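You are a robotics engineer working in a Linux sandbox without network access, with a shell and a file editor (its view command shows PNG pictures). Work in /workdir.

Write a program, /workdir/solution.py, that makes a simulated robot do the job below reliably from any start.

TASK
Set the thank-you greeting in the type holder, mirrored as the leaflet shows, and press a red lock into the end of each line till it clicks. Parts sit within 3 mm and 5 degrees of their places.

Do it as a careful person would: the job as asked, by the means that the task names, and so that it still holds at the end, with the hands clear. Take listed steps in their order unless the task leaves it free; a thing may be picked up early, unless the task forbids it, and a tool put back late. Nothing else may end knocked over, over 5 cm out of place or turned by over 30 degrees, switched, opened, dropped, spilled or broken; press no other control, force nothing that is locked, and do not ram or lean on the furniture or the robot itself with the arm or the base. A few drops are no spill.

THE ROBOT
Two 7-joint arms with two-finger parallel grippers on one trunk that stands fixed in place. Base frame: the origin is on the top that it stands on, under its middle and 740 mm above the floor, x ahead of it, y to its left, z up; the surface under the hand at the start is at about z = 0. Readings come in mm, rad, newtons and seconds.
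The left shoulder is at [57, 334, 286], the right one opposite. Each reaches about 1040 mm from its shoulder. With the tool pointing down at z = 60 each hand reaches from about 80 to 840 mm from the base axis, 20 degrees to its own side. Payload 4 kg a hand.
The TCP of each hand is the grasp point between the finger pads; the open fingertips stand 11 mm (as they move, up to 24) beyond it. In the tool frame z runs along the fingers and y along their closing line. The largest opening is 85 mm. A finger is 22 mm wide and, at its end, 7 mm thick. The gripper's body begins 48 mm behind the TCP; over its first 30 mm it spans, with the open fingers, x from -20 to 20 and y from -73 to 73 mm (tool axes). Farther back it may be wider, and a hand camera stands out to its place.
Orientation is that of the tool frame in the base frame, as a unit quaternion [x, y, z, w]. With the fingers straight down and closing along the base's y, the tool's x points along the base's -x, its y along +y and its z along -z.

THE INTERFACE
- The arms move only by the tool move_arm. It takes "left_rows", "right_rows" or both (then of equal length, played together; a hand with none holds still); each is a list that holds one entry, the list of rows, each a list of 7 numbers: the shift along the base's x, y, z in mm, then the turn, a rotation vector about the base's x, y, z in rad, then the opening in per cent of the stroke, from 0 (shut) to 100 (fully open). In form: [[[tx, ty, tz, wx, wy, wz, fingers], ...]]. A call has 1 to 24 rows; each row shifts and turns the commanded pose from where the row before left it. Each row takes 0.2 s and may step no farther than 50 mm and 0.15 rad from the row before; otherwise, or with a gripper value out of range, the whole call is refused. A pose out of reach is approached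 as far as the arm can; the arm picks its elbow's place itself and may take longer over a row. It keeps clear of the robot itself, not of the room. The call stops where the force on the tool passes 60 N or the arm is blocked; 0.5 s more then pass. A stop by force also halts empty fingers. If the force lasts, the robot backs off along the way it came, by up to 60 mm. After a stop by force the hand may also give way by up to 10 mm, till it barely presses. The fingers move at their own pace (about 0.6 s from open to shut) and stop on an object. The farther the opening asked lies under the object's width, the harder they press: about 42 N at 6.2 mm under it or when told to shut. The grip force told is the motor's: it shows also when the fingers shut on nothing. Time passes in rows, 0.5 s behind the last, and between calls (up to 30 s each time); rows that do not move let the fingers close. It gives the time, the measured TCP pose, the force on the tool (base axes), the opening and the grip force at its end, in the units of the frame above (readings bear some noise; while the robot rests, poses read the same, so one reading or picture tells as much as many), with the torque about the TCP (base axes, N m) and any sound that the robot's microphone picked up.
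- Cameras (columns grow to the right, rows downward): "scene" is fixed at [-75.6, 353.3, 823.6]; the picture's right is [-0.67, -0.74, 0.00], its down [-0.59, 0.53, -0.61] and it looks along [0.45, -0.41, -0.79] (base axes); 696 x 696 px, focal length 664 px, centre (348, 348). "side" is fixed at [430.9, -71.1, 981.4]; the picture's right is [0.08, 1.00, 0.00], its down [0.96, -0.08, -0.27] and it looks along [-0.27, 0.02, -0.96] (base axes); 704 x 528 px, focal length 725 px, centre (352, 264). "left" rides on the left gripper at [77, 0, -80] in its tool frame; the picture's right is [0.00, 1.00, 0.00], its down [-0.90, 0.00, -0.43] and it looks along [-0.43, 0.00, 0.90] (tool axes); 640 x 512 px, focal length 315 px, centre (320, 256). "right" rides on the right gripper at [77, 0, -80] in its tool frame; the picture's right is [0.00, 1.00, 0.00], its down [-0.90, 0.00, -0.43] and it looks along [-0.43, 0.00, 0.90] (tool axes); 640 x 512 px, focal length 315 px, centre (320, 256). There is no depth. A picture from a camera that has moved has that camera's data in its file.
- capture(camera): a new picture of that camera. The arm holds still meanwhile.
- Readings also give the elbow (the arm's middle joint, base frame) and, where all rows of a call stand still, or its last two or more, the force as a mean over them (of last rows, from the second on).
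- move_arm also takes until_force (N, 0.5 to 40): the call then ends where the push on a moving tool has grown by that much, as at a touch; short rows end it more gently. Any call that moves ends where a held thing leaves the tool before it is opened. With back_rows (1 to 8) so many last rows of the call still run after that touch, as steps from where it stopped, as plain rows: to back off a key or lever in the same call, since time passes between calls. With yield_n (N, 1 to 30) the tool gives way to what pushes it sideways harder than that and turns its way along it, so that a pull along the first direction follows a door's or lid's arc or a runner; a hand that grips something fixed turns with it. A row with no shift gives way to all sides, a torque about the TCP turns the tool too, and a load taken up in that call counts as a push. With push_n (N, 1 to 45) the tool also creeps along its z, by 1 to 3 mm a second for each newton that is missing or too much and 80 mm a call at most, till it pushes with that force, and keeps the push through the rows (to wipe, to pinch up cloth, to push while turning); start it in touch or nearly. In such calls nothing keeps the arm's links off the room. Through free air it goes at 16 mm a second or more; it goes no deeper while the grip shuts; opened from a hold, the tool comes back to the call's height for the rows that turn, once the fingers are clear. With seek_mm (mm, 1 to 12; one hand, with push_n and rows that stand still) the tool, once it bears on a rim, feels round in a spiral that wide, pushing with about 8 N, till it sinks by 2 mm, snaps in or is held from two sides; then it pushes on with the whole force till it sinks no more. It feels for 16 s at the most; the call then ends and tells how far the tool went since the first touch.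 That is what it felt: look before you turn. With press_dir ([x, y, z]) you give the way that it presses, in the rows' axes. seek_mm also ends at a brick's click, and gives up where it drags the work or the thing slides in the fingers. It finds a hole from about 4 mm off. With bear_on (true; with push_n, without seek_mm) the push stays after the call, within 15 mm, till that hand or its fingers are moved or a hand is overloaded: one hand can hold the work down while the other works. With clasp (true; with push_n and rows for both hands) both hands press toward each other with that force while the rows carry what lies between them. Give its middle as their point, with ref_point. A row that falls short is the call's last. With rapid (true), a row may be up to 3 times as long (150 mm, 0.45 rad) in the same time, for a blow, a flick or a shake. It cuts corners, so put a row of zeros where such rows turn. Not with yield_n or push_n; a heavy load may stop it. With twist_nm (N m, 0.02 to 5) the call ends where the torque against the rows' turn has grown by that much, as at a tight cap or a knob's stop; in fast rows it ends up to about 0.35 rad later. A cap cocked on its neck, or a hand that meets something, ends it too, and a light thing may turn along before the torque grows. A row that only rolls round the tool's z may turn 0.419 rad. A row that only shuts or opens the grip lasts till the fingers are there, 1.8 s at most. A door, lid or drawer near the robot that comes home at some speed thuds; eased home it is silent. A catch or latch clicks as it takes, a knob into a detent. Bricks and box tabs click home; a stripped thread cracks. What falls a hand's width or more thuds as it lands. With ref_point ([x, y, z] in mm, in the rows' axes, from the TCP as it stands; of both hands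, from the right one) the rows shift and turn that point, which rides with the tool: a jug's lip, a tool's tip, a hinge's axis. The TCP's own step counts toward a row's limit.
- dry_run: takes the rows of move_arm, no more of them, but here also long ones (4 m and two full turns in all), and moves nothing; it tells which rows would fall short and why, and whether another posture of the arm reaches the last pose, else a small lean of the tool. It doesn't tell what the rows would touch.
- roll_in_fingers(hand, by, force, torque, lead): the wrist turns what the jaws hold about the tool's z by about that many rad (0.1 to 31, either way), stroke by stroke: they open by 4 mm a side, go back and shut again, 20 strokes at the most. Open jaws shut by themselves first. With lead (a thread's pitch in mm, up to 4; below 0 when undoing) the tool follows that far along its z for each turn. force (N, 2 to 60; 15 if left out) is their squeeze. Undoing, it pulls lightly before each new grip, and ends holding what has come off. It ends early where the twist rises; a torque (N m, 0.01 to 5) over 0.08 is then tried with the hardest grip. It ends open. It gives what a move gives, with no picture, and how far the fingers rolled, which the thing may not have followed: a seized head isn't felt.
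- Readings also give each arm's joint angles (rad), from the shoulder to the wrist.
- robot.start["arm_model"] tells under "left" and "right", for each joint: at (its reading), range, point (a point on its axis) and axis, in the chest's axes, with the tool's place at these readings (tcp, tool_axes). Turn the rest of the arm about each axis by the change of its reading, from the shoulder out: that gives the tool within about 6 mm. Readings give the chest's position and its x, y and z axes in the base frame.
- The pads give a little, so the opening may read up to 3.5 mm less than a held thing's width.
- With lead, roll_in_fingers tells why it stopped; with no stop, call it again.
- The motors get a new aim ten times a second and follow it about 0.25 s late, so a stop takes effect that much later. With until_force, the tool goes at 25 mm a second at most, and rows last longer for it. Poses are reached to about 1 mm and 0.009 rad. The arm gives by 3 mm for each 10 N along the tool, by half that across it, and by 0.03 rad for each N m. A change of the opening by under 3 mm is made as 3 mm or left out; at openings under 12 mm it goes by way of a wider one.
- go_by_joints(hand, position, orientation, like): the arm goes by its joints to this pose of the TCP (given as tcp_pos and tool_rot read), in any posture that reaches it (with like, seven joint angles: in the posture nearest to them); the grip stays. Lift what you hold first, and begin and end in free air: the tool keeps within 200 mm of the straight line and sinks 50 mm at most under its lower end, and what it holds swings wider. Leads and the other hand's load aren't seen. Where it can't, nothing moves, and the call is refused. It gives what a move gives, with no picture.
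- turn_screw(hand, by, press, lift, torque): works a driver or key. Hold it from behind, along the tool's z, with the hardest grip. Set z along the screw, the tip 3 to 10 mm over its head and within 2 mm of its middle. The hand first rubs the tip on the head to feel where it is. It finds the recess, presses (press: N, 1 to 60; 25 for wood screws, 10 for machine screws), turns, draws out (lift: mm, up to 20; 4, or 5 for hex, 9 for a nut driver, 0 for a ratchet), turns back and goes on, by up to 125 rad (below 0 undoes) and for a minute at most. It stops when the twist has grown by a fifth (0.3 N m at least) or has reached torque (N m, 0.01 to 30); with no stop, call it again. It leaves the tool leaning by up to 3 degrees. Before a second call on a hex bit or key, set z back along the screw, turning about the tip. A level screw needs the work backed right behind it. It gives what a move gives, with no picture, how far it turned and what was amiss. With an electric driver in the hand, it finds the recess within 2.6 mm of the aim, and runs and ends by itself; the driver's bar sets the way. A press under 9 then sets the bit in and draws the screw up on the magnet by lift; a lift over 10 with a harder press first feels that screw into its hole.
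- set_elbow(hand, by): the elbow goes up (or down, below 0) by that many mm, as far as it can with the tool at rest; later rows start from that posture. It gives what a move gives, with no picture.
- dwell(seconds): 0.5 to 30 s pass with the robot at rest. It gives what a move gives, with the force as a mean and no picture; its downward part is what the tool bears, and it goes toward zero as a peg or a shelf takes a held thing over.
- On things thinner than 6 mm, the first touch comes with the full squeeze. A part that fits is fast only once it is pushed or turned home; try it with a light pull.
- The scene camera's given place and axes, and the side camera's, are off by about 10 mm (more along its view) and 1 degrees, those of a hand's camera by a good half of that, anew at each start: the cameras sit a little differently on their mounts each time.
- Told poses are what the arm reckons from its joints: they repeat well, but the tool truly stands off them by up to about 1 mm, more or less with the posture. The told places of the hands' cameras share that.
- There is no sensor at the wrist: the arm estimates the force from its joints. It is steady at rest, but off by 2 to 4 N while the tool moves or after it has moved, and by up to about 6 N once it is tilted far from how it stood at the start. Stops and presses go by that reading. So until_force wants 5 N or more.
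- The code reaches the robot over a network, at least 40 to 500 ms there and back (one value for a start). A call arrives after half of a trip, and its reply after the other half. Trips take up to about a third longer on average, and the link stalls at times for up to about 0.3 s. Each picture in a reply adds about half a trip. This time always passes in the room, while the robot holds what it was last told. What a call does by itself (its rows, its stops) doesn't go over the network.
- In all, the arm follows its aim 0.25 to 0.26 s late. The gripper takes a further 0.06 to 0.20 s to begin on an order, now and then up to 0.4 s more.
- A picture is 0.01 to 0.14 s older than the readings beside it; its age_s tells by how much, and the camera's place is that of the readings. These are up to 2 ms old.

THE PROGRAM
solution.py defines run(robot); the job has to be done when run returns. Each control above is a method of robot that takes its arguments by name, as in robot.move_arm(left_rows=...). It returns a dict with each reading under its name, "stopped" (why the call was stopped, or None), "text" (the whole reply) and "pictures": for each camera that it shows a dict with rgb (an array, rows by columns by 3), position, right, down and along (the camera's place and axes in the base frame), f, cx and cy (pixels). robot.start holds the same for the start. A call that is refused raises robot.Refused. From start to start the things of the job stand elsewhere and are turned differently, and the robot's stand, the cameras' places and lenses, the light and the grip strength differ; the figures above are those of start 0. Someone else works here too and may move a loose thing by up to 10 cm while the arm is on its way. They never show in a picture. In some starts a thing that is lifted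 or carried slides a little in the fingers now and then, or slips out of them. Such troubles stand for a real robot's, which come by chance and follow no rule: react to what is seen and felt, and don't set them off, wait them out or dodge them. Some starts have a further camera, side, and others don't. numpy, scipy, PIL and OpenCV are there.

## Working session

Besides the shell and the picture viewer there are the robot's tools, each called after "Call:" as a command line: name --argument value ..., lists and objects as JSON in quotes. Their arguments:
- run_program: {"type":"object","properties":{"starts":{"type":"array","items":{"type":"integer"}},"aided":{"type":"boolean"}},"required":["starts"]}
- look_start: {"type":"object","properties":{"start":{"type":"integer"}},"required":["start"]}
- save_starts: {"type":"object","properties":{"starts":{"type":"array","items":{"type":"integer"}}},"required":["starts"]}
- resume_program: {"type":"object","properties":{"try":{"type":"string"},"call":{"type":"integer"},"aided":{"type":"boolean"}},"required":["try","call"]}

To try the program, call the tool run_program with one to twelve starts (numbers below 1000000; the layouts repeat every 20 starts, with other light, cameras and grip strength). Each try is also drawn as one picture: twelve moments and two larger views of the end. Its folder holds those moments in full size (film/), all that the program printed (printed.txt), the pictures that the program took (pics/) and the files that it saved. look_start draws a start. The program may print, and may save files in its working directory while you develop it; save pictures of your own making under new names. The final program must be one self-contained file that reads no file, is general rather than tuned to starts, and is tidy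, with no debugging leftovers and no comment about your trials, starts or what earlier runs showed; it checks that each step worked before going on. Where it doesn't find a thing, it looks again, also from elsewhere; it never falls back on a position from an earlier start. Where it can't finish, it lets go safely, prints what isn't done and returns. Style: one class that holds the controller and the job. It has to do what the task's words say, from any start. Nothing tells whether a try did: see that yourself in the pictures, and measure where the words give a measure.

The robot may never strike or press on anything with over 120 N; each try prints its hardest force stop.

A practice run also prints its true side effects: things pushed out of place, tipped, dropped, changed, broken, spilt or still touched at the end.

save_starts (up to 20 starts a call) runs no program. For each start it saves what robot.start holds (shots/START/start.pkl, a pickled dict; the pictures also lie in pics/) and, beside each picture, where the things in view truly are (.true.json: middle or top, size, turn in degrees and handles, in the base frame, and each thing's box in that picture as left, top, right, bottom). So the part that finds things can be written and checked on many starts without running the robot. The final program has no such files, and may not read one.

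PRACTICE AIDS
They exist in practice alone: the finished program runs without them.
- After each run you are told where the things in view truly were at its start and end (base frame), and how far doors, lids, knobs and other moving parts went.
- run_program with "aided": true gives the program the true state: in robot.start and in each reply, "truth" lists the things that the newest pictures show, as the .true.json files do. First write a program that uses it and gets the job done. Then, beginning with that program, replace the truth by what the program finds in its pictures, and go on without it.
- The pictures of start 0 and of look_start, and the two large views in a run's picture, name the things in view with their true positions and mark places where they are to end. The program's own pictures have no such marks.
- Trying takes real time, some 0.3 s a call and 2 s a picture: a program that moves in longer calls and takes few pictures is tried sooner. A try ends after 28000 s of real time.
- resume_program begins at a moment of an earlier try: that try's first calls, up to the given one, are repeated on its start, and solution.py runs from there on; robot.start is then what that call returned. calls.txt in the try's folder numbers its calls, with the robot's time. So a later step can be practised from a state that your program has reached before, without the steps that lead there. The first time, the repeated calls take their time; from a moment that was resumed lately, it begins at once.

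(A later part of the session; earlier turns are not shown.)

```bash
cd /workdir && ls -la . dev runs && cat dev/p1.py
```

```text
.:
total 36
drwxr-xr-x  7 agent agent 4096 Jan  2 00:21 .
drwxr-xr-x 22 root  root  4096 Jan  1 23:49 ..
drwxr-xr-x  2 agent agent 4096 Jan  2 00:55 dev
drwxr-xr-x  2 agent agent 4096 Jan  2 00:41 pics
drwxr-xr-x  6 agent agent 4096 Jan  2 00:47 runs
drwxr-xr-x 22 agent agent 4096 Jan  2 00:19 shots
-rw-r--r--  1 agent agent 3562 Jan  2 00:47 solution.py
drwxr-xr-x  3 agent agent 4096 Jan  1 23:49 start0
-rw-r--r--  1 agent agent  734 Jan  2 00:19 tl.py

dev:
total 33716
drwxr-xr-x 2 agent agent     4096 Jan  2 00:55 .
drwxr-xr-x 7 agent agent     4096 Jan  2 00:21 ..
-rw-r--r-- 1 agent agent     1520 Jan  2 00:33 base.py
-rw-r--r-- 1 agent agent     2560 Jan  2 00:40 blk.py
-rw-r--r-- 1 agent agent      224 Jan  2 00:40 d0.npy
-rw-r--r-- 1 agent agent      965 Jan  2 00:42 fing.py
-rw-r--r-- 1 agent agent     1570 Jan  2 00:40 fit.py
-rw-r--r-- 1 agent agent      919 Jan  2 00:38 geo.py
-rw-r--r-- 1 agent agent 34440180 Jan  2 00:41 glyphviews.pkl
-rw-r--r-- 1 agent agent     3757 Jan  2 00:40 hold.py
-rw-r--r-- 1 agent agent      419 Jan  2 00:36 mont.py
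-rw-r--r-- 1 agent agent    30165 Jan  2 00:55 p1.py
-rw-r--r-- 1 agent agent     1718 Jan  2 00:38 sift.py
-rw-r--r-- 1 agent agent     1830 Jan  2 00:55 t1.py

runs:
total 24
drwxr-xr-x 6 agent agent 4096 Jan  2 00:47 .
drwxr-xr-x 7 agent agent 4096 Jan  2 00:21 ..
drwxr-xr-x 4 agent agent 4096 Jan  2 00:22 002_start0
drwxr-xr-x 4 agent agent 4096 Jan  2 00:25 003_start0
drwxr-xr-x 4 agent agent 4096 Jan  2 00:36 004_start0
drwxr-xr-x 4 agent agent 4096 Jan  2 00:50 005_start0
"""Sets the mirrored thank-you greeting in the type holder and locks its three lines.

Everything is found with the two hand cameras, by fitting the edges of small models of the
holder, the boards and the parts. The holder also serves to calibrate both cameras.
Lengths are in mm, angles in degrees, and a pose is a 4 x 4 matrix.
"""
import itertools
from types import SimpleNamespace as Record

import cv2
import numpy as np
from scipy.optimize import least_squares
from scipy.spatial.transform import Rotation

# The job. In the holder's frame the white arrows lie at +x and the first line at +y.
LINES = (("T", "H", "A", "N", "K"), ("heart", "Y", "O", "U", "heart"), ("border",))
WIDTH = {"T": 24, "H": 26, "A": 28, "N": 26, "K": 25, "Y": 27, "O": 28, "U": 26,
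         "heart": 24, "border": 129, "lock": 14}
BLOCKS = tuple(kind for kind in WIDTH if kind != "lock")
SAME_BOTH_WAYS = ("H", "N", "O", "lock")
DEPTH, BODY, RELIEF, LOCK_HEIGHT = 26.0, 20.6, 2.3, 20.0
LINE_Y = (41.0, 0.0, -41.0)
HOLDER_X, HOLDER_Y, RAIL, FLOOR = 82.3, 63.0, 13.0, 5.0
CHANNEL_X, CHANNEL_Y = 72.4, 14.3
ARROW_X, LOCK_X = 78.4, -64.7
BOARD_X, BOARD_Y, BOARD_RIM, BOARD_FLOOR, BOARD_TOP = 105.0, 85.0, 4.0, 6.0, 10.0
AREA = (40, 480, -500, 500)

X, Y, Z = np.eye(3)
SHARP, CREASE, OUTLINE, PAINT = range(4)
NO_TINT, LESS_WOOD, LESS_RED = (0, 0, 0), (-1, 0, 1), (-1, 1, 0)
LIGHTER, DARKER = (1, 1, 0), (-1, -1, -1)


# ---------------------------------------------------------------- poses

def frame(rotation=np.eye(3), origin=(0, 0, 0)):
    pose = np.eye(4)
    pose[:3, :3], pose[:3, 3] = rotation, origin
    return pose


def turn(axis, angle):
    return frame(Rotation.from_rotvec(np.multiply(axis, angle), degrees=True).as_matrix())


def shift(x=0.0, y=0.0, z=0.0):
    return frame(origin=(x, y, z))


def level(x, y, z, yaw):
    return shift(x, y, z) @ turn(Z, yaw)


def twist(six):
    return frame(Rotation.from_rotvec(six[3:], degrees=True).as_matrix(), six[:3])


def apply(pose, points):
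    return np.asarray(points) @ pose[:3, :3].T + pose[:3, 3]


def inverse(pose):
    return frame(pose[:3, :3].T, -pose[:3, :3].T @ pose[:3, 3])


def unit(vectors):
    vectors = np.asarray(vectors, float)
    return vectors / np.maximum(np.linalg.norm(vectors, axis=-1, keepdims=True), 1e-9)


def bearing(vector):
    return np.degrees(np.arctan2(vector[1], vector[0]))


def wrap(angle):
    return (angle + 180) % 360 - 180


def rotation_between(start, end):
    return Rotation.from_matrix(end[:3, :3] @ start[:3, :3].T).as_rotvec(degrees=True)


def distance(first, second):
    return np.linalg.norm(first[:3, 3] - second[:3, 3])


def tilt(pose):
    return np.degrees(np.arccos(np.clip(pose[2, 2], -1, 1)))


# ---------------------------------------------------------------- models

def oval(x, y, half_x, half_y, start=0, end=360, steps=24):
    angles = np.radians(np.linspace(start, end, steps + 1))[:steps if end - start == 360 else None]
    return list(zip(x + half_x * np.cos(angles), y + half_y * np.sin(angles)))


def mirrored(half):
    return list(half) + [(-x, y) for x, y in reversed(half) if x]


def glyph(kind):
    """The raised face of a block as seen from above: its outlines and its holes."""
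    if kind == "heart":
        t = np.linspace(0, 2 * np.pi, 40, endpoint=False)
        height = 13 * np.cos(t) - 5 * np.cos(2 * t) - 2 * np.cos(3 * t) - np.cos(4 * t)
        return [list(zip(9.5 * np.sin(t) ** 3, 0.59 * height + 1.6))], []
    if kind == "border":
        x = np.linspace(-61.5, 61.5, 81)
        wave = np.c_[x, 4.5 * np.cos(2 * np.pi * x / 24.4)]
        side = unit(np.gradient(wave, axis=0))[:, ::-1] * (-1.05, 1.05)
        dots = [oval(12.2 * k, 4.5 if k % 2 else -4.5, 2.6, 2.6, steps=8) for k in range(-4, 5)]
        return [np.vstack([wave + side, (wave - side)[::-1]])] + dots, []
    outline = {
        "T": mirrored([(9, 10), (9, 6.3), (1.9, 6.3), (1.9, -10)]),
        "H": mirrored([(6.9, 1.9), (6.9, 10), (10.6, 10), (10.6, -10), (6.9, -10), (6.9, -1.9)]),
        "A": mirrored([(1.8, 10), (11.3, -10), (7.2, -10), (5.3, -6)]),
        "N": [(-10.1, 10), (-6.4, 10), (-6.4, -4.3), (6.6, 10), (10.1, 10),
              (10.1, -10), (6.4, -10), (6.4, 4.3), (-6.6, -10), (-10.1, -10)],
        "K": [(-9.7, 10), (-4.3, 10), (6.1, 1), (6.1, 10), (9.8, 10), (9.8, -10), (6.1, -10),
              (6.1, -3.8), (2.6, -1.2), (-5, -10), (-9.8, -10), (-0.3, 1.3)],
        "Y": mirrored([(0, 2.2), (6.6, 10), (11.1, 10), (1.9, -1.2), (1.9, -10)]),
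        "O": oval(0, 0, 11.3, 10),
        "U": [(10.3, 10)] + oval(0, -1.5, 10.3, 8.5, 0, -180, 12) + [(-10.3, 10), (-6.6, 10)]
             + oval(0, -1.5, 6.6, 4.8, -180, 0, 10) + [(6.6, 10)],
    }[kind]
    holes = {"A": [[(0, 5.2), (3.6, -2.4), (-3.6, -2.4)]], "O": [oval(0, 0, 7.6, 6.3)]}
    return [outline], holes.get(kind, [])


def sides(polygon):
    """Start, end and outward normal of each side."""
    starts = np.array(polygon, float)
    ends = np.roll(starts, -1, axis=0)
    sense = np.sign(np.sum(starts[:, 0] * ends[:, 1] - starts[:, 1] * ends[:, 0]))
    return list(zip(starts, ends, sense * unit(ends - starts)[:, ::-1] * (1, -1)))


def edge(start, end, first, second, mode, tint, step, out=None):
    """Samples of an edge between two faces; the colour changes by `tint` toward `out`."""
    start, end = np.array(start, float), np.array(end, float)
    count = max(1, round(np.linalg.norm(end - start) / step))
    out = np.add(first, second) if out is None else out
    return [np.r_[start + (end - start) * (i + 0.5) / count, unit(end - start),
                  first, second, out, tint, mode] for i in range(count)]


def prism_edges(profile, half_y, tint, step):
    """Edges of a convex x-z profile drawn out along y."""
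    faces = [(np.insert(a, 1, 0), np.insert(b, 1, 0), np.insert(n, 1, 0))
             for a, b, n in sides(profile)]
    rows = []
    for i, (start, end, normal) in enumerate(faces):
        before = faces[i - 1][2]
        mode = OUTLINE if normal @ before > 0.8 else SHARP
        rows += edge(start - half_y * Y, start + half_y * Y, normal, before, mode, tint, step)
        for way in (Y, -Y):
            rows += edge(start + half_y * way, end + half_y * way, normal, way, SHARP, tint, step)
    return rows


def ring_edges(polygon, z, mode, tint, step, hole=False):
    rows = []
    for start, end, normal in sides(polygon):
        wall = np.r_[-normal if hole else normal, 0]
        rows += edge(np.r_[start, z], np.r_[end, z], Z if mode == PAINT else wall, Z,
                     mode, tint, step, wall)
    return rows


def rectangle(half_x, half_y, x=0.0, y=0.0):
    return [(x + half_x, y + half_y), (x - half_x, y + half_y),
            (x - half_x, y - half_y), (x + half_x, y - half_y)]


def box(x0, x1, y0, y1, z0, z1):
    """A solid, as its middle and its half sizes."""
    low, high = np.array([x0, y0, z0], float), np.array([x1, y1, z1], float)
    return (low + high) / 2, abs(high - low) / 2


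def make_shape(rows, solids, **more):
    rows = np.array(rows)
    points, along, first, second, out, tint = (rows[:, i:i + 3] for i in range(0, 18, 3))
    return Record(points=points, along=along, first=first, second=second, out=out, tint=tint,
                  mode=rows[:, 18], solids=solids, **more)


def part_shape(kind):
    """A block or a lock, with its origin in the middle of its body."""
    half = np.array([WIDTH[kind], DEPTH, LOCK_HEIGHT if kind == "lock" else BODY]) / 2
    x, y, z = half
    if kind == "lock":
        profile = mirrored([(x, z), (x, 6 - z), (x - 2, -z)])
        rows, ink = prism_edges(profile, y, LESS_RED, 1.5), None
        solids = [box(-x, x, -y, y, -z, z)]
    else:
        profile = rectangle(x, z)
        rows = prism_edges(profile, y, LESS_WOOD, 3.0 if kind == "border" else 2.0)
        ink = np.zeros((int(DEPTH) * 4, WIDTH[kind] * 4), np.uint8)
        for hole, polygons in enumerate(glyph(kind)):
            for polygon in polygons:
                rows += ring_edges(polygon, z, CREASE, LIGHTER, 2.0, hole)
                rows += ring_edges(polygon, z + RELIEF, OUTLINE, LIGHTER, 2.0, hole)
                pixels = np.round(((np.array(polygon) + (x, y)) * 4 - 0.5) * 16).astype(np.int32)
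                cv2.fillPoly(ink, [pixels], 0 if hole else 255, shift=4)
        ink = cv2.GaussianBlur(ink.astype(np.float32) / 255, (0, 0), 2.5)
        solids = [box(-x, x, -y, y, -z, z), box(2.5 - x, x - 2.5, 3 - y, y - 3, z, z + RELIEF)]
    corners = np.array([(a, side, b) for a, b in profile for side in (-y, y)])
    return make_shape(rows, solids, half=half, corners=corners, ink=ink)


def holder_shape():
    rows = ring_edges(rectangle(HOLDER_X, HOLDER_Y), RAIL, SHARP, NO_TINT, 4.0)
    for y in LINE_Y:
        rows += ring_edges(rectangle(CHANNEL_X, CHANNEL_Y, 0, y), RAIL, SHARP, NO_TINT, 4.0, True)
        rows += ring_edges([(74.2, y), (80.5, y + 5.3), (80.5, y - 5.3)], RAIL, PAINT, DARKER, 2.0)
        rows += edge((-58.9, y - 10, FLOOR), (-58.9, y + 10, FLOOR), Z, Z, PAINT, LESS_RED, 4.0, X)
    walls = [-HOLDER_Y] + [y + s * CHANNEL_Y for y in LINE_Y[::-1] for s in (-1, 1)] + [HOLDER_Y]
    solids = [box(-HOLDER_X, HOLDER_X, a, b, 0, RAIL) for a, b in zip(walls[::2], walls[1::2])]
    solids += [box(s * CHANNEL_X, s * HOLDER_X, -HOLDER_Y, HOLDER_Y, 0, RAIL) for s in (-1, 1)]
    return make_shape(rows, solids + [box(-HOLDER_X, HOLDER_X, -HOLDER_Y, HOLDER_Y, 0, FLOOR)])


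def board_shape():
    x, y = BOARD_X - BOARD_RIM, BOARD_Y - BOARD_RIM
    rows = ring_edges(rectangle(BOARD_X, BOARD_Y), BOARD_TOP, OUTLINE, LESS_WOOD, 6.0)
    rows += ring_edges(rectangle(x, y), BOARD_TOP, OUTLINE, LESS_WOOD, 6.0, True)
    rows += ring_edges(rectangle(x, y), BOARD_FLOOR, CREASE, LESS_WOOD, 6.0, True)
    solids = [box(s * x, s * BOARD_X, -BOARD_Y, BOARD_Y, 0, BOARD_TOP) for s in (-1, 1)]
    solids += [box(-BOARD_X, BOARD_X, s * y, s * BOARD_Y, 0, BOARD_TOP) for s in (-1, 1)]
    return make_shape(rows, solids + [box(-x, x, -y, y, 0, BOARD_FLOOR)])


SHAPES = {kind: part_shape(kind) for kind in WIDTH}
SHAPES.update(holder=holder_shape(), board=board_shape())


def fingertip(opening):
    """How far the fingertips stand beyond the TCP."""
    return np.sqrt(57.15 ** 2 - (opening / 2 - 6.0) ** 2) - 33.1


def gripper_boxes(opening, margin=0.0):
    """Pads, finger backs, links and palm in the tool frame."""
    inner, tip = opening / 2, fingertip(opening)
    boxes = [box(-21, 21, -45, 45, -78, -48), box(-38, 38, -38, 38, -150, -78)]
    for s in (-1, 1):
        boxes += [box(-11, 11, s * inner, s * (inner + 6.8), tip - 38, tip),
                  box(-7.5, 7.5, s * (inner + 6.8), s * (inner + 12.8), tip - 38, tip - 4),
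                  box(-19.5, 19.5, s * (inner - 3), s * (inner + 36), -78, tip - 38)]
    return [(middle, half + margin) for middle, half in boxes]


def placed(pose, boxes):
    return [(pose @ shift(*middle), half) for middle, half in boxes]


def solids_of(things):
    return [solid for thing in things for solid in placed(thing.pose, SHAPES[thing.kind].solids)]


def box_corners(pose, half):
    return apply(pose, np.array(list(itertools.product((-1, 1), repeat=3))) * half)


def in_solid_frames(points, solids):
    poses = np.array([pose for pose, _ in solids])
    local = (points[None] - poses[:, None, :3, 3]) @ poses[:, :3, :3]
    return local, np.array([half for _, half in solids])[:, None]


def hidden(points, eye, solids):
    """Which points have a solid between them and the eye."""
    if not solids or not len(points):
        return np.zeros(len(points), bool)
    local, half = in_solid_frames(np.vstack([points, eye]), solids)
    ray = local[:, -1:] - local[:, :-1]
    ray[abs(ray) < 1e-9] = 1e-9
    low, high = (0.1 - half - local[:, :-1]) / ray, (half - 0.1 - local[:, :-1]) / ray
    enter, leave = np.minimum(low, high).max(2), np.maximum(low, high).min(2)
    return ((leave > np.maximum(enter, 0)) & (enter < 1)).any(0)


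def clearance(points, solids):
    """The least distance from the points to the solids; below zero inside one."""
    local, half = in_solid_frames(points, solids)
    beyond = abs(local) - half
    return (np.linalg.norm(np.maximum(beyond, 0), axis=2) + np.minimum(beyond.max(2), 0)).min()


# ---------------------------------------------------------------- pictures

def make_view(picture, mount, tool, opening):
    """A picture with its camera's pose and with colour maps that are free of its cast."""
    axes = np.stack([picture["right"], picture["down"], picture["along"]], axis=1)
    told = frame(Rotation.from_matrix(axes).as_matrix(), picture["position"])
    image = cv2.GaussianBlur(np.asarray(picture["rgb"], np.float32), (0, 0), 0.7)
    red, green, blue = np.moveaxis(np.log(image + 10), 2, 0)
    warmth, redness = red - blue, red - 2 * green + blue
    grey = (green >= np.percentile(green, 55)) & (warmth < np.percentile(warmth, 80))
    if grey.any():
        warmth, redness = warmth - np.median(warmth[grey]), redness - np.median(redness[grey])
    return Record(told=told, camera=told @ mount, focal=picture["f"], tool=tool, image=image,
                  centre=np.array([picture["cx"], picture["cy"]]) - 0.5,
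                  size=np.array(image.shape[1::-1]), light=blue, warmth=warmth,
                  red=(redness > 0.3) & (warmth > 0.2),
                  wood=(warmth > 0.27) & (redness < 0.3) & (redness > -0.55),
                  gripper=placed(tool, gripper_boxes(opening, 0.8)))
< truncated lines 349-396 >
...scores, least, apart, count):
    """Row and column of the highest local maxima."""
    top = cv2.dilate(scores, np.ones((2 * apart + 1, 2 * apart + 1), np.uint8))
    found = np.argwhere((scores >= top) & (scores > least))
    return found[np.argsort(-scores[tuple(found.T)])[:count]]


# ---------------------------------------------------------------- fitting a model's edges

def visible_edges(view, shape, pose, solids):
    """The edge samples that the view should show, with their normals in the picture."""
    eye = view.camera[:3, 3]
    sight = apply(inverse(pose), eye) - shape.points
    first, second = (sight * shape.first).sum(1) > 0, (sight * shape.second).sum(1) > 0
    shown = np.select([shape.mode == CREASE, shape.mode == OUTLINE],
                      [first & second, (first != second) & (second | (shape.second[:, 2] < 1))],
                      first | second)
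    points = apply(pose, shape.points)
    pixels = project(view, points)
    index = np.flatnonzero(shown & in_picture(view, pixels, 6))
    own = placed(pose, shape.solids) if len(shape.solids) > 2 else []
    index = index[~hidden(points[index], eye, solids + view.gripper + own)]
    pixels = pixels[index]

    def way(vectors):
        return project(view, apply(pose, (shape.points + 0.1 * vectors)[index])) - pixels

    along = unit(way(shape.along))
    normal = along[:, ::-1] * (-1, 1)
    normal *= np.where((normal * way(shape.out)).sum(1) < 0, -1, 1)[:, None]
    tinted = (shape.mode != SHARP) | (first != second)
    tint = (shape.tint * tinted[:, None])[index]
    across = abs(normal @ pixels.T - (normal * pixels).sum(1)[:, None])
    beside = abs(along @ pixels.T - (along * pixels).sum(1)[:, None])
    crowded = ((across > 0.3) & (across < 2.5) & (beside < 5) & (abs(along @ along.T) > 0.95))
    keep = tint.any(1) | ~crowded.any(1)
    return index[keep], pixels[keep], normal[keep], tint[keep]


def match_edges(view, shape, pose, solids, reach):
    """Looks along each edge sample's normal, `reach` pixels each way, for the edge itself."""
    index, pixels, normal, tint = visible_edges(view, shape, pose, solids)
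    offset = strength = np.zeros(len(index))
    if len(index):
        steps = np.arange(-reach - 1, reach + 1.01, 0.5)
        line = pixels[:, None] + steps[None, :, None] * normal[:, None]
        side = (normal[:, ::-1] * (-1, 1))[:, None]
        colours = sum(pick_up_colours(view.image, line + k * side) for k in (-2, -1, 0, 1, 2)) / 5
        change = colours[:, 2:] - colours[:, :-2]
        slope = np.linalg.norm(change, axis=2)
        crest = (slope[:, 1:-1] >= slope[:, 2:]) & (slope[:, 1:-1] >= slope[:, :-2])
        crest &= (change[:, 1:-1] * tint[:, None]).sum(2) >= 0
        merit = crest * np.sqrt(slope[:, 1:-1]) * np.exp(-(steps[2:-2] / reach) ** 2)
        best, rows = merit.argmax(1), np.arange(len(index))
        before, top, after = (slope[rows, best + k] for k in range(3))
        fine = (before - after) / np.minimum(before - 2 * top + after, -1e-6) / 4
        offset, strength = steps[best + 2] + np.clip(fine, -0.5, 0.5), top * (merit.max(1) > 0)
    return Record(view=view, index=index, points=shape.points[index], normal=normal,
                  pixels=pixels + offset[:, None] * normal, offset=offset,
                  weight=np.clip((strength - 1.5) / 6, 0, 1))


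def edge_errors(match, pose, camera=None):
    pixels = project(match.view, apply(pose, match.points), camera)
    return ((pixels - match.pixels) * match.normal).sum(1)


def fit(views, kind, pose, solids, slack, reaches=(5, 3, 2, 1.5), axes=np.eye(3)):
    """Moves a model onto the edges in the views.

    `slack` tells how far it may well be from `pose`, along and about `axes`. The result's
    `support` is the share of its edges that were found, in its worst direction.
    """
    shape, start, moved = SHAPES[kind], pose, np.zeros(6)
    pivot = frame(axes, pose[:3, 3])
    stiffness = np.diag(1.0 / np.square(slack))
    for reach in reaches:
        matches = [match_edges(view, shape, pose, solids, reach) for view in views]
        weight = np.concatenate([match.weight for match in matches])
        for _ in range(3):
            slopes = []
            for match in matches:
                camera, points = match.view.camera, apply(pose, match.points)
                local = apply(inverse(camera), points)
                depth = -(match.normal * local[:, :2]).sum(1) / local[:, 2]
                pull = np.c_[match.normal, depth] * match.view.focal / local[:, 2:]
                pull = pull @ camera[:3, :3].T
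                swing = np.radians(np.cross(points - pose[:3, 3], pull))
                slopes.append(np.c_[pull @ axes, swing @ axes])
            slopes = np.vstack(slopes)
            errors = np.concatenate([edge_errors(match, pose) for match in matches])
            trust = weight / (1 + (errors / (0.3 * reach)) ** 2)
            moved -= np.linalg.solve(slopes.T * trust @ slopes + stiffness,
                                     slopes.T @ (trust * errors) + stiffness @ moved)
            pose = pivot @ twist(moved) @ inverse(pivot) @ start
    matches = [match_edges(view, shape, pose, solids, 2) for view in views]
    found = np.concatenate([np.minimum(3 * m.weight, 1) * np.exp(-(m.offset / 0.9) ** 2)
                            for m in matches])
    along = abs(np.vstack([shape.along[m.index] for m in matches]))
    shares = [found[group].sum() / (group.sum() + 3) for group in (along > 0.7).T[:2]]
    return Record(kind=kind, pose=pose, matches=matches, support=min(shares),
                  overall=found.sum() / (len(found) + 5))


# ---------------------------------------------------------------- finding things in a view

def holder_guesses(view):
    """Poses from pairs of white arrows that have red patches or locks a line's length off."""
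    plan = plan_of(view, RAIL)
    light = pick_up_colours(view.light, plan.pixels)
    spots = cv2.GaussianBlur(light, (0, 0), 1.6)
    spots = (spots - cv2.morphologyEx(spots, cv2.MORPH_OPEN, np.ones((11, 11)))) * plan.seen
    arrows = plan.points[tuple(peaks(spots, 0.12, 5, 150).T)]
    red = cv2.blur(view.red.astype(np.float32), (5, 5))
    eye, guesses = view.camera[:3, 3], []
    for first, second in itertools.permutations(arrows, 2):
        span = np.linalg.norm(first - second)
        for i, j in ((0, 1), (1, 2), (0, 2)):
            scale = span / (LINE_Y[i] - LINE_Y[j])
            if not 0.87 < scale < 1.15:
                continue
            pose = (level(*(eye + (first - eye) / scale), bearing(first - second) - 90)
                    @ shift(-ARROW_X, -LINE_Y[i], -RAIL))
            marks = [[(LOCK_X + x, y, z) for x in (-3, 3) for z in (FLOOR, FLOOR + LOCK_HEIGHT)]
                     for y in LINE_Y]
            reds = pick_up_colours(red, project(view, apply(pose, marks))).max(1).sum()
            if reds > 1.3:
                third = slide_to_height(view, apply(pose, (ARROW_X, LINE_Y[3 - i - j], RAIL)), RAIL)
                whole = np.linalg.norm(arrows - third, axis=1).min() < 3
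                guesses.append((reds + whole + 0.1 * (j - i) - 3 * abs(scale - 1), pose))
    return [pose for _, pose in sorted(guesses, key=lambda guess: -guess[0])[:8]]


def find_boards(view, solids):
    """Boards show as thin wooden frames."""
    plan = plan_of(view, BOARD_TOP - 1)
    warmth = np.clip(pick_up_colours(view.warmth, plan.pixels), -0.1, 0.4)
    rims = cv2.morphologyEx(warmth, cv2.MORPH_TOPHAT, np.ones((13, 13))) * plan.seen
    rims = cv2.GaussianBlur(np.minimum(rims / 0.25, 1).astype(np.float32), (0, 0), 1.5)[::2, ::2]
    yaws, scores = np.arange(0, 180, 2), []
    for yaw in yaws:
        corners = apply(turn(Z, yaw), [(*c, 0) for c in rectangle(BOARD_X - 2, BOARD_Y - 2)])
        outline = np.zeros((141, 141), np.float32)
        cv2.polylines(outline, [np.round(corners[:, :2] / 2 + 70).astype(np.int32)], True, 1.0)
        scores.append(cv2.filter2D(rims, -1, outline / outline.sum(),
                                   borderType=cv2.BORDER_CONSTANT))
    scores, boards = np.array(scores), []
    for row, column in peaks(scores.max(0), 0.35, 60, 2):
        x, y, _ = plan.points[2 * row, 2 * column]
        guess = level(x, y, 0, yaws[scores[:, row, column].argmax()])
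        board = fit([view], "board", guess, solids, (4, 4, 0.01, 0.01, 0.01, 2))
        board.score = scores[:, row, column].max()
        if board.support > 0.4:
            boards.append(board)
    return boards


def ink_channel(image, kind):
    """A mix of colours in which the glyph is dark and the wood light."""
    return image @ np.float32((-0.3, 1.0, 0.0) if kind == "heart" else (1.0, 0.0, -0.5))


def correlation(first, second):
    return float(unit(first - first.mean()) @ unit(second - second.mean()))


def likeness(view, kind, pose, solids):
    """How well the face of a block at this pose agrees with the view, up to 1."""
    shape, eye = SHAPES[kind], view.camera[:3, 3]
    rows, columns = np.mgrid[4:shape.ink.shape[0] - 3:4, 4:shape.ink.shape[1] - 3:4].reshape(2, -1)
    points = np.c_[columns / 4, rows / 4, np.full(len(rows), BODY + RELIEF / 2)] - shape.half
    points = apply(pose, points)
    pixels = project(view, points)
    seen = in_picture(view, pixels, 1) & ~hidden(points, eye, solids + view.gripper)
    if seen.mean() < 0.35 or unit(eye - pose[:3, 3]) @ pose[:3, 2] < 0.25:
        return 0.0
    ink, pixels = shape.ink[rows, columns][seen], pixels[seen][None]
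    bare = ink < 0.1
    if not bare.any() or pick_up_colours(view.wood, pixels)[0][bare].mean() < 0.4:
        return 0.0
    if (pick_up_colours(view.red, pixels)[0] @ ink > 0.4 * ink.sum()) != (kind == "heart"):
        return 0.0
    return correlation(ink_channel(pick_up_colours(view.image, pixels)[0], kind), -ink)


def glyph_templates():
    """Each face at every tenth degree on a 37 mm square, with the part of it that counts."""
    x, y = np.meshgrid(np.arange(-18, 19), np.arange(-18, 19))
    templates = {}
    for kind in BLOCKS:
        half = SHAPES[kind].half
        yaws = np.arange(0, 180 if kind in SAME_BOTH_WAYS else 360, 10)
        local = np.array([apply(turn(Z, -yaw), np.c_[x.ravel(), y.ravel(), 0 * x.ravel()])
                          for yaw in yaws])[..., :2]
        outside = (abs(local) - half[:2]).max(2)
        face = 1 - pick_up_colours(SHAPES[kind].ink, (local + half[:2]) * 4 - 0.5)
        face -= 0.6 * np.clip(outside + 0.5, 0, 1)
        mask = ((outside < 1.5) & (abs(local[..., 0]) < 15.5)).astype(np.float32)
        face = unit((face - (face * mask).sum(1, keepdims=True) / mask.sum(1, keepdims=True)) * mask)
        templates[kind] = Record(yaws=yaws, face=face.astype(np.float32), mask=mask)
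    return templates


TEMPLATES = glyph_templates()


def glyph_guesses(view, z):
    """Kinds and poses of the blocks that may show their faces at about the height z."""
    plan = plan_of(view, z)
    image = pick_up_colours(view.image, plan.pixels)
    wood = (pick_up_colours(view.wood | view.red, plan.pixels) > 0.5) & plan.seen
    disc = cv2.getStructuringElement(cv2.MORPH_ELLIPSE, (11, 11))
    whole = cv2.morphologyEx(wood.astype(np.uint8), cv2.MORPH_CLOSE, disc)
    rows, columns = np.nonzero(cv2.distanceTransform(whole, cv2.DIST_L2, 3) > 6)
    guesses = []
    for kind, template in TEMPLATES.items():
        windows = np.lib.stride_tricks.sliding_window_view(
            np.pad(ink_channel(image, kind), 18), (37, 37))
        scores, yaws = np.zeros((2,) + wood.shape, np.float32)
        for i in range(0, len(rows), 4000):
            at = rows[i:i + 4000], columns[i:i + 4000]
            patches = windows[at].reshape(len(at[0]), -1)
            spread = (patches ** 2 @ template.mask.T
                      - (patches @ template.mask.T) ** 2 / template.mask.sum(1))
            match = patches @ template.face.T / np.sqrt(np.maximum(spread, 1e3))
            scores[at], yaws[at] = match.max(1), template.yaws[match.argmax(1)]
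        for row, column in peaks(scores, 0.5, 8, 6):
            middle = plan.points[row, column] - (BODY + RELIEF) / 2 * Z
            pose = level(*middle, yaws[row, column])
            if kind == "border":
                options = [pose @ turn(Z, a) @ shift(12.2 * k) @ turn(Z, 180 * k)
                           for k in range(-4, 5) for a in (-6, -3, 0, 3, 6)]
                guesses.append((kind, max(options, key=lambda p: likeness(view, kind, p, []))))
            else:
                guesses += [(kind, pose @ turn(Z, a)) for a in ((0, 90) if kind == "O" else (0,))]
    return guesses


RESTS = {"upright": np.eye(4), "inverted": turn(X, 180), "on side": turn(Y, 90),
         "on other side": turn(Y, -90), "on end": turn(X, 90), "on other end": turn(X, -90)}


def underside(kind, pose):
    """How far a part at this pose reaches below its origin."""
    shape = SHAPES[kind]
    relief = RELIEF if kind != "lock" and pose[2, 2] < -0.9 else 0
    return relief - (shape.corners @ pose[2, :3]).min()


def overlap(view, mask, kind, pose):
    """How well a part's silhouette is filled by the mask, and bounded by it."""
    inside = silhouette(view, apply(pose, SHAPES[kind].corners))
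    ring = cv2.dilate(inside.astype(np.uint8), np.ones((7, 7), np.uint8)).astype(bool) & ~inside
    return mask[inside].mean() - mask[ring].mean() if inside.any() and ring.any() else 0.0


def outline_guesses(view, mask, kind, point, floor):
    """For each way to rest, the pose near the point whose silhouette suits the mask best."""
    corners = SHAPES[kind].corners
    size = view.focal / np.linalg.norm(point - view.camera[:3, 3])
    radius = int(1.4 * size * np.linalg.norm(SHAPES[kind].half)) + 4
    play = int(12 * size) + 2
    middle = np.round(project(view, point))
    patch = cv2.getRectSubPix(mask.astype(np.float32), (2 * (radius + play) + 1,) * 2, tuple(middle))
    guesses = []
    for rest in RESTS.values():
        origin = slide_to_height(view, point, floor + underside(kind, rest))
        options = []
        for yaw in range(0, 180, 3 if kind == "border" else 10):
            pose = level(*origin, yaw) @ rest
            hull = cv2.convexHull(np.float32(project(view, apply(pose, corners)) - middle + radius))
            inside = np.zeros((2 * radius + 1,) * 2, np.float32)
            cv2.fillConvexPoly(inside, np.round(hull * 8).astype(np.int32), 1.0, shift=3)
            ring = cv2.dilate(inside, np.ones((7, 7), np.uint8)) - inside
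            scores = cv2.matchTemplate(patch, inside / inside.sum() - ring / ring.sum(), cv2.TM_CCORR)
            _, score, _, at = cv2.minMaxLoc(scores)
            options.append((score, yaw, at))
        score, yaw, at = max(options)
        sight = np.r_[(middle + at - play - view.centre) / view.focal, 1]
        origin = slide_to_height(view, apply(view.camera, sight), origin[2])
        guesses += [(score, level(*origin, yaw + a) @ rest) for a in (0, 180)]
    return guesses
```

```bash
cd /workdir && cat dev/base.py dev/t1.py dev/mont.py tl.py; cat solution.py
```

```text
import numpy as np, time, json, pickle
from scipy.spatial.transform import Rotation as Rot
from PIL import Image
DOWN=Rot.from_quat([0,1,0,0])
def ori(yaw,pitch=0.):
    return Rot.from_euler('z',yaw,degrees=True)*DOWN*Rot.from_euler('y',pitch,degrees=True)
class B:
    def __init__(s,robot):
        s.r=robot; s.last=robot.start
        s.pos={h:np.array(robot.start[h+'_tcp_pos'],float) for h in('left','right')}
        s.rot={h:Rot.from_quat(robot.start[h+'_tool_rot']) for h in('left','right')}
        s.g={'left':100,'right':100}
    def go(s,h,p=None,R=None,g=None,step=45,extra=0,**kw):
        p=s.pos[h] if p is None else np.array(p,float); R=s.rot[h] if R is None else R
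        if g is not None: s.g[h]=g
        d=p-s.pos[h]; w=(R*s.rot[h].inv()).as_rotvec()
        n=int(max(1,np.ceil(np.linalg.norm(d)/step),np.ceil(np.linalg.norm(w)/0.14)))
        rows=[[*(d/n),*(w/n),s.g[h]] for _ in range(n)]+[[0]*6+[s.g[h]]]*extra
        rows=[[float(x) for x in r] for r in rows]
        for i in range(0,len(rows),24):
            o=s.r.move_arm(**{h+'_rows':[rows[i:i+24]]},**kw)
        s.last=o; s.pos[h]=p; s.rot[h]=R
        if o['stopped']:
            print('STOP',o['stopped']); s.pos[h]=np.array(o[h+'_tcp_pos']); s.rot[h]=Rot.from_quat(o[h+'_tool_rot'])
        return o
    def cap(s,c,name):
        o=s.r.capture(camera=c); p=o['pictures'][c]
        o['last']=s.last; pickle.dump(o,open(name+'.pkl','wb'))
        Image.fromarray(np.array(p['rgb'],np.uint8)).save(name+'.png')
        return o
import sys,time,pickle; sys.path.insert(0,'dev')
from p1 import *
from PIL import Image
np.set_printoptions(suppress=True,precision=2,linewidth=200)
dl,dr=np.load('dev/d0.npy')
def mount(d): return twist(np.r_[d[:3],np.degrees(d[3:])])
def V(p,cal=True):
    o=pickle.load(open(p,'rb')); (h,pic),=o['pictures'].items(); l=o['last']
    return make_view(pic,mount(dl if h=='left' else dr) if cal else np.eye(4),frame(Rotation.from_quat(l[h+'_tool_rot']).as_matrix(),l[h+'_tcp_pos']),l[h+'_grip_width'])
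def show(v,fits,k=2):
    im=cv2.resize(np.clip(v.image,0,255).astype(np.uint8),None,fx=k,fy=k,interpolation=cv2.INTER_CUBIC)
    for f in fits:
        for m in f.matches:
            if m.view is v:
                for p,o,w in zip(project(v,apply(f.pose,m.points)),m.offset,m.weight):
                    cv2.circle(im,tuple(np.round((p+.5)*k-.5).astype(int).tolist()),1,(0,255,0) if abs(o)<.8 and w>.2 else (0,80,255),-1)
    return im
if __name__=='__main__':
  D='runs/004_start0/'
  for n in ['h%d'%i for i in range(11)]+['i0','i3']:
    v=V(D+n+'.pkl',False); t=time.time(); g=holder_guesses(v); t1=time.time()
    F=[fit([v],'holder',p,[],(8,8,8,1,1,2)) for p in g]
    print(n,round(t1-t,2),round(time.time()-t1,2),[(round(f.support,2)) for f in F],max(F,key=lambda f:f.support).pose[:3,3] if F else None)
  for n in ['g2','g4','r1','r2','h2']:
    v=V(D+n+'.pkl'); t=time.time(); B=find_boards(v,[]); print(n,'boards',[(b.pose[:3,3],bearing(b.pose[:,0]).round(1),b.score,b.support) for b in B],time.time()-t)
    t=time.time(); G=glyph_guesses(v,28); print(len(G),time.time()-t)
    for k,p in G:
        f=fit([v],k,p,[],(3,3,.5,.3,.3,6)); l=likeness(v,k,f.pose,[])
        if l>.55: print('   ',k,f.pose[:3,3],bearing(f.pose[:,0]).round(1),round(l,2),round(f.support,2),round(f.overall,2))
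    print(time.time()-t)
import sys
from PIL import Image
def mont(ns,out,c=2,rot=180,scale=1.0):
    w,h=int(640*scale),int(512*scale)
    im=Image.new('RGB',(w*c,h*((len(ns)+c-1)//c)))
    for i,n in enumerate(ns): im.paste(Image.open(n).convert('RGB').rotate(rot).resize((w,h),Image.LANCZOS),(w*(i%c),h*(i//c)))
    im.save(out)
if __name__=='__main__':
    mont(sys.argv[3:],'/workdir/pics/x.png',int(sys.argv[1]),scale=float(sys.argv[2]))
import json,glob,pickle,numpy as np
def truth(s):
    d={}
    out=[]
    for f in glob.glob(f'shots/{s}/pics/*.true.json'):
        for t in json.load(open(f))['things']:
            k=(t['name'],tuple(t['centre']))
            if k not in d:
                d[k]=t; out.append(t)
    return out
if __name__=='__main__':
  for s in range(20):
    st=pickle.load(open(f'shots/{s}/start.pkl','rb'))
    print('==',s,list(st['pictures']),st['left_tcp_pos'],st['right_tcp_pos'],st['chest position'])
    for t in sorted(truth(s),key=lambda t:t['name']):
        print('  ',t['name'],t['centre'],t['size'],t['yaw'],t['tilt'],t['foot_top_z'], {k:v for k,v in t.items() if k not in('name','centre','size','yaw','tilt','foot_top_z','box')})
import numpy as np, time, json, pickle
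from scipy.spatial.transform import Rotation as Rot
from PIL import Image
DOWN=Rot.from_quat([0,1,0,0])
def ori(yaw,pitch=0.):
    return Rot.from_euler('z',yaw,degrees=True)*DOWN*Rot.from_euler('y',pitch,degrees=True)
class B:
    def __init__(s,robot):
        s.r=robot; s.last=robot.start
        s.pos={h:np.array(robot.start[h+'_tcp_pos'],float) for h in('left','right')}
        s.rot={h:Rot.from_quat(robot.start[h+'_tool_rot']) for h in('left','right')}
        s.g={'left':100,'right':100}
    def go(s,h,p=None,R=None,g=None,step=45,extra=0,**kw):
        p=s.pos[h] if p is None else np.array(p,float); R=s.rot[h] if R is None else R
        if g is not None: s.g[h]=g
        d=p-s.pos[h]; w=(R*s.rot[h].inv()).as_rotvec()
        n=int(max(1,np.ceil(np.linalg.norm(d)/step),np.ceil(np.linalg.norm(w)/0.14)))
        rows=[[*(d/n),*(w/n),s.g[h]] for _ in range(n)]+[[0]*6+[s.g[h]]]*extra
        rows=[[float(x) for x in r] for r in rows]
        for i in range(0,len(rows),24):
            o=s.r.move_arm(**{h+'_rows':[rows[i:i+24]]},**kw)
        s.last=o; s.pos[h]=p; s.rot[h]=R
        if o['stopped']:
            print('STOP',o['stopped']); s.pos[h]=np.array(o[h+'_tcp_pos']); s.rot[h]=Rot.from_quat(o[h+'_tool_rot'])
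        return o
    def cap(s,c,name):
        o=s.r.capture(camera=c); p=o['pictures'][c]
        o['last']=s.last; pickle.dump(o,open(name+'.pkl','wb'))
        Image.fromarray(np.array(p['rgb'],np.uint8)).save(name+'.png')
        return o
def run(robot):
    b=B(robot)
    def show(tag,o,h='left'):
        print(tag,o[h+'_tcp_pos'],'F',o[h+'_ft_force'],o.get(h+'_mean force'),'w',o[h+'_grip_width'],o[h+'_finger_force'],o['stopped'],[k+': '+str(o[k]) for k in o if not k.startswith(('left_','right_','chest','time','text','stopped','truth','pictures','left joints'))])
    b.go('right',[300,-380,480],ori(0))
    b.go('left',[390,230,120],ori(90))
    for g in (100,42,31,0):
        b.go('left',[390,280,40],g=g,extra=3)
        o=b.go('left',[390,280,0],step=4,until_force=8); show(f'touch {g}',o)
        show('  dwell',robot.dwell(seconds=0.5))
    b.go('left',[390,280,90],g=50)
    b.go('left',[230,92,90],ori(89))
    for d in ([.5,0,0],[.5,0,0],[-.5,0,0],[0,.5,0],[0,-1,0],[0,.5,0],[-.5,0,0]):
        o=b.go('left',b.pos['left']+d); print(b.pos['left'],o['left_tcp_pos'])
    # standing lock at 230,92 yaw -91; fingers offset toward lock -x
    b.go('left',[230,92+5,26-8+23.3],step=10,until_force=10); o=b.go('left',g=0); show('grip',o)
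    o=b.go('left',[230,97,85]); show('lift',o); b.cap('left','k0')
    a=np.radians(-82.0); ex=np.array([np.cos(a),np.sin(a)]); ey=np.array([-ex[1],ex[0]]); c=np.array([260.1,-66.4])
    p=c-70*ex
    o=b.go('left',[*p,65],ori(98)); show('hover',o); b.cap('left','k1')
    o=b.go('left',[*p,34],step=3,until_force=8); show('down',o); b.cap('left','k2')
    for i in range(12):
        o=b.go('left',b.pos['left']-[0,0,1.5],extra=2); show('push',o)
        if o['stopped'] or o['left_ft_force'][2]>42: break
    b.cap('left','k3')
    o=b.go('left',b.pos['left']+[0,0,6],g=38,extra=2); show('open',o)
    b.go('left',[*p,90]); b.cap('left','k4')
    # push the holder sideways with shut fingers in the outer channel
    q=c+41*ey+50*ex
    b.go('left',[*q,60],g=0,extra=3); b.go('left',[*q,32.5],step=5,until_force=8)
    for i in range(10):
        o=b.go('left',b.pos['left']+[*(2*ex),0],extra=2); show('slide',o)
        if o['stopped']: break
    b.go('left',b.pos['left']-[*(6*ex),0]); b.go('left',[*q,120]); b.cap('left','k5')
```

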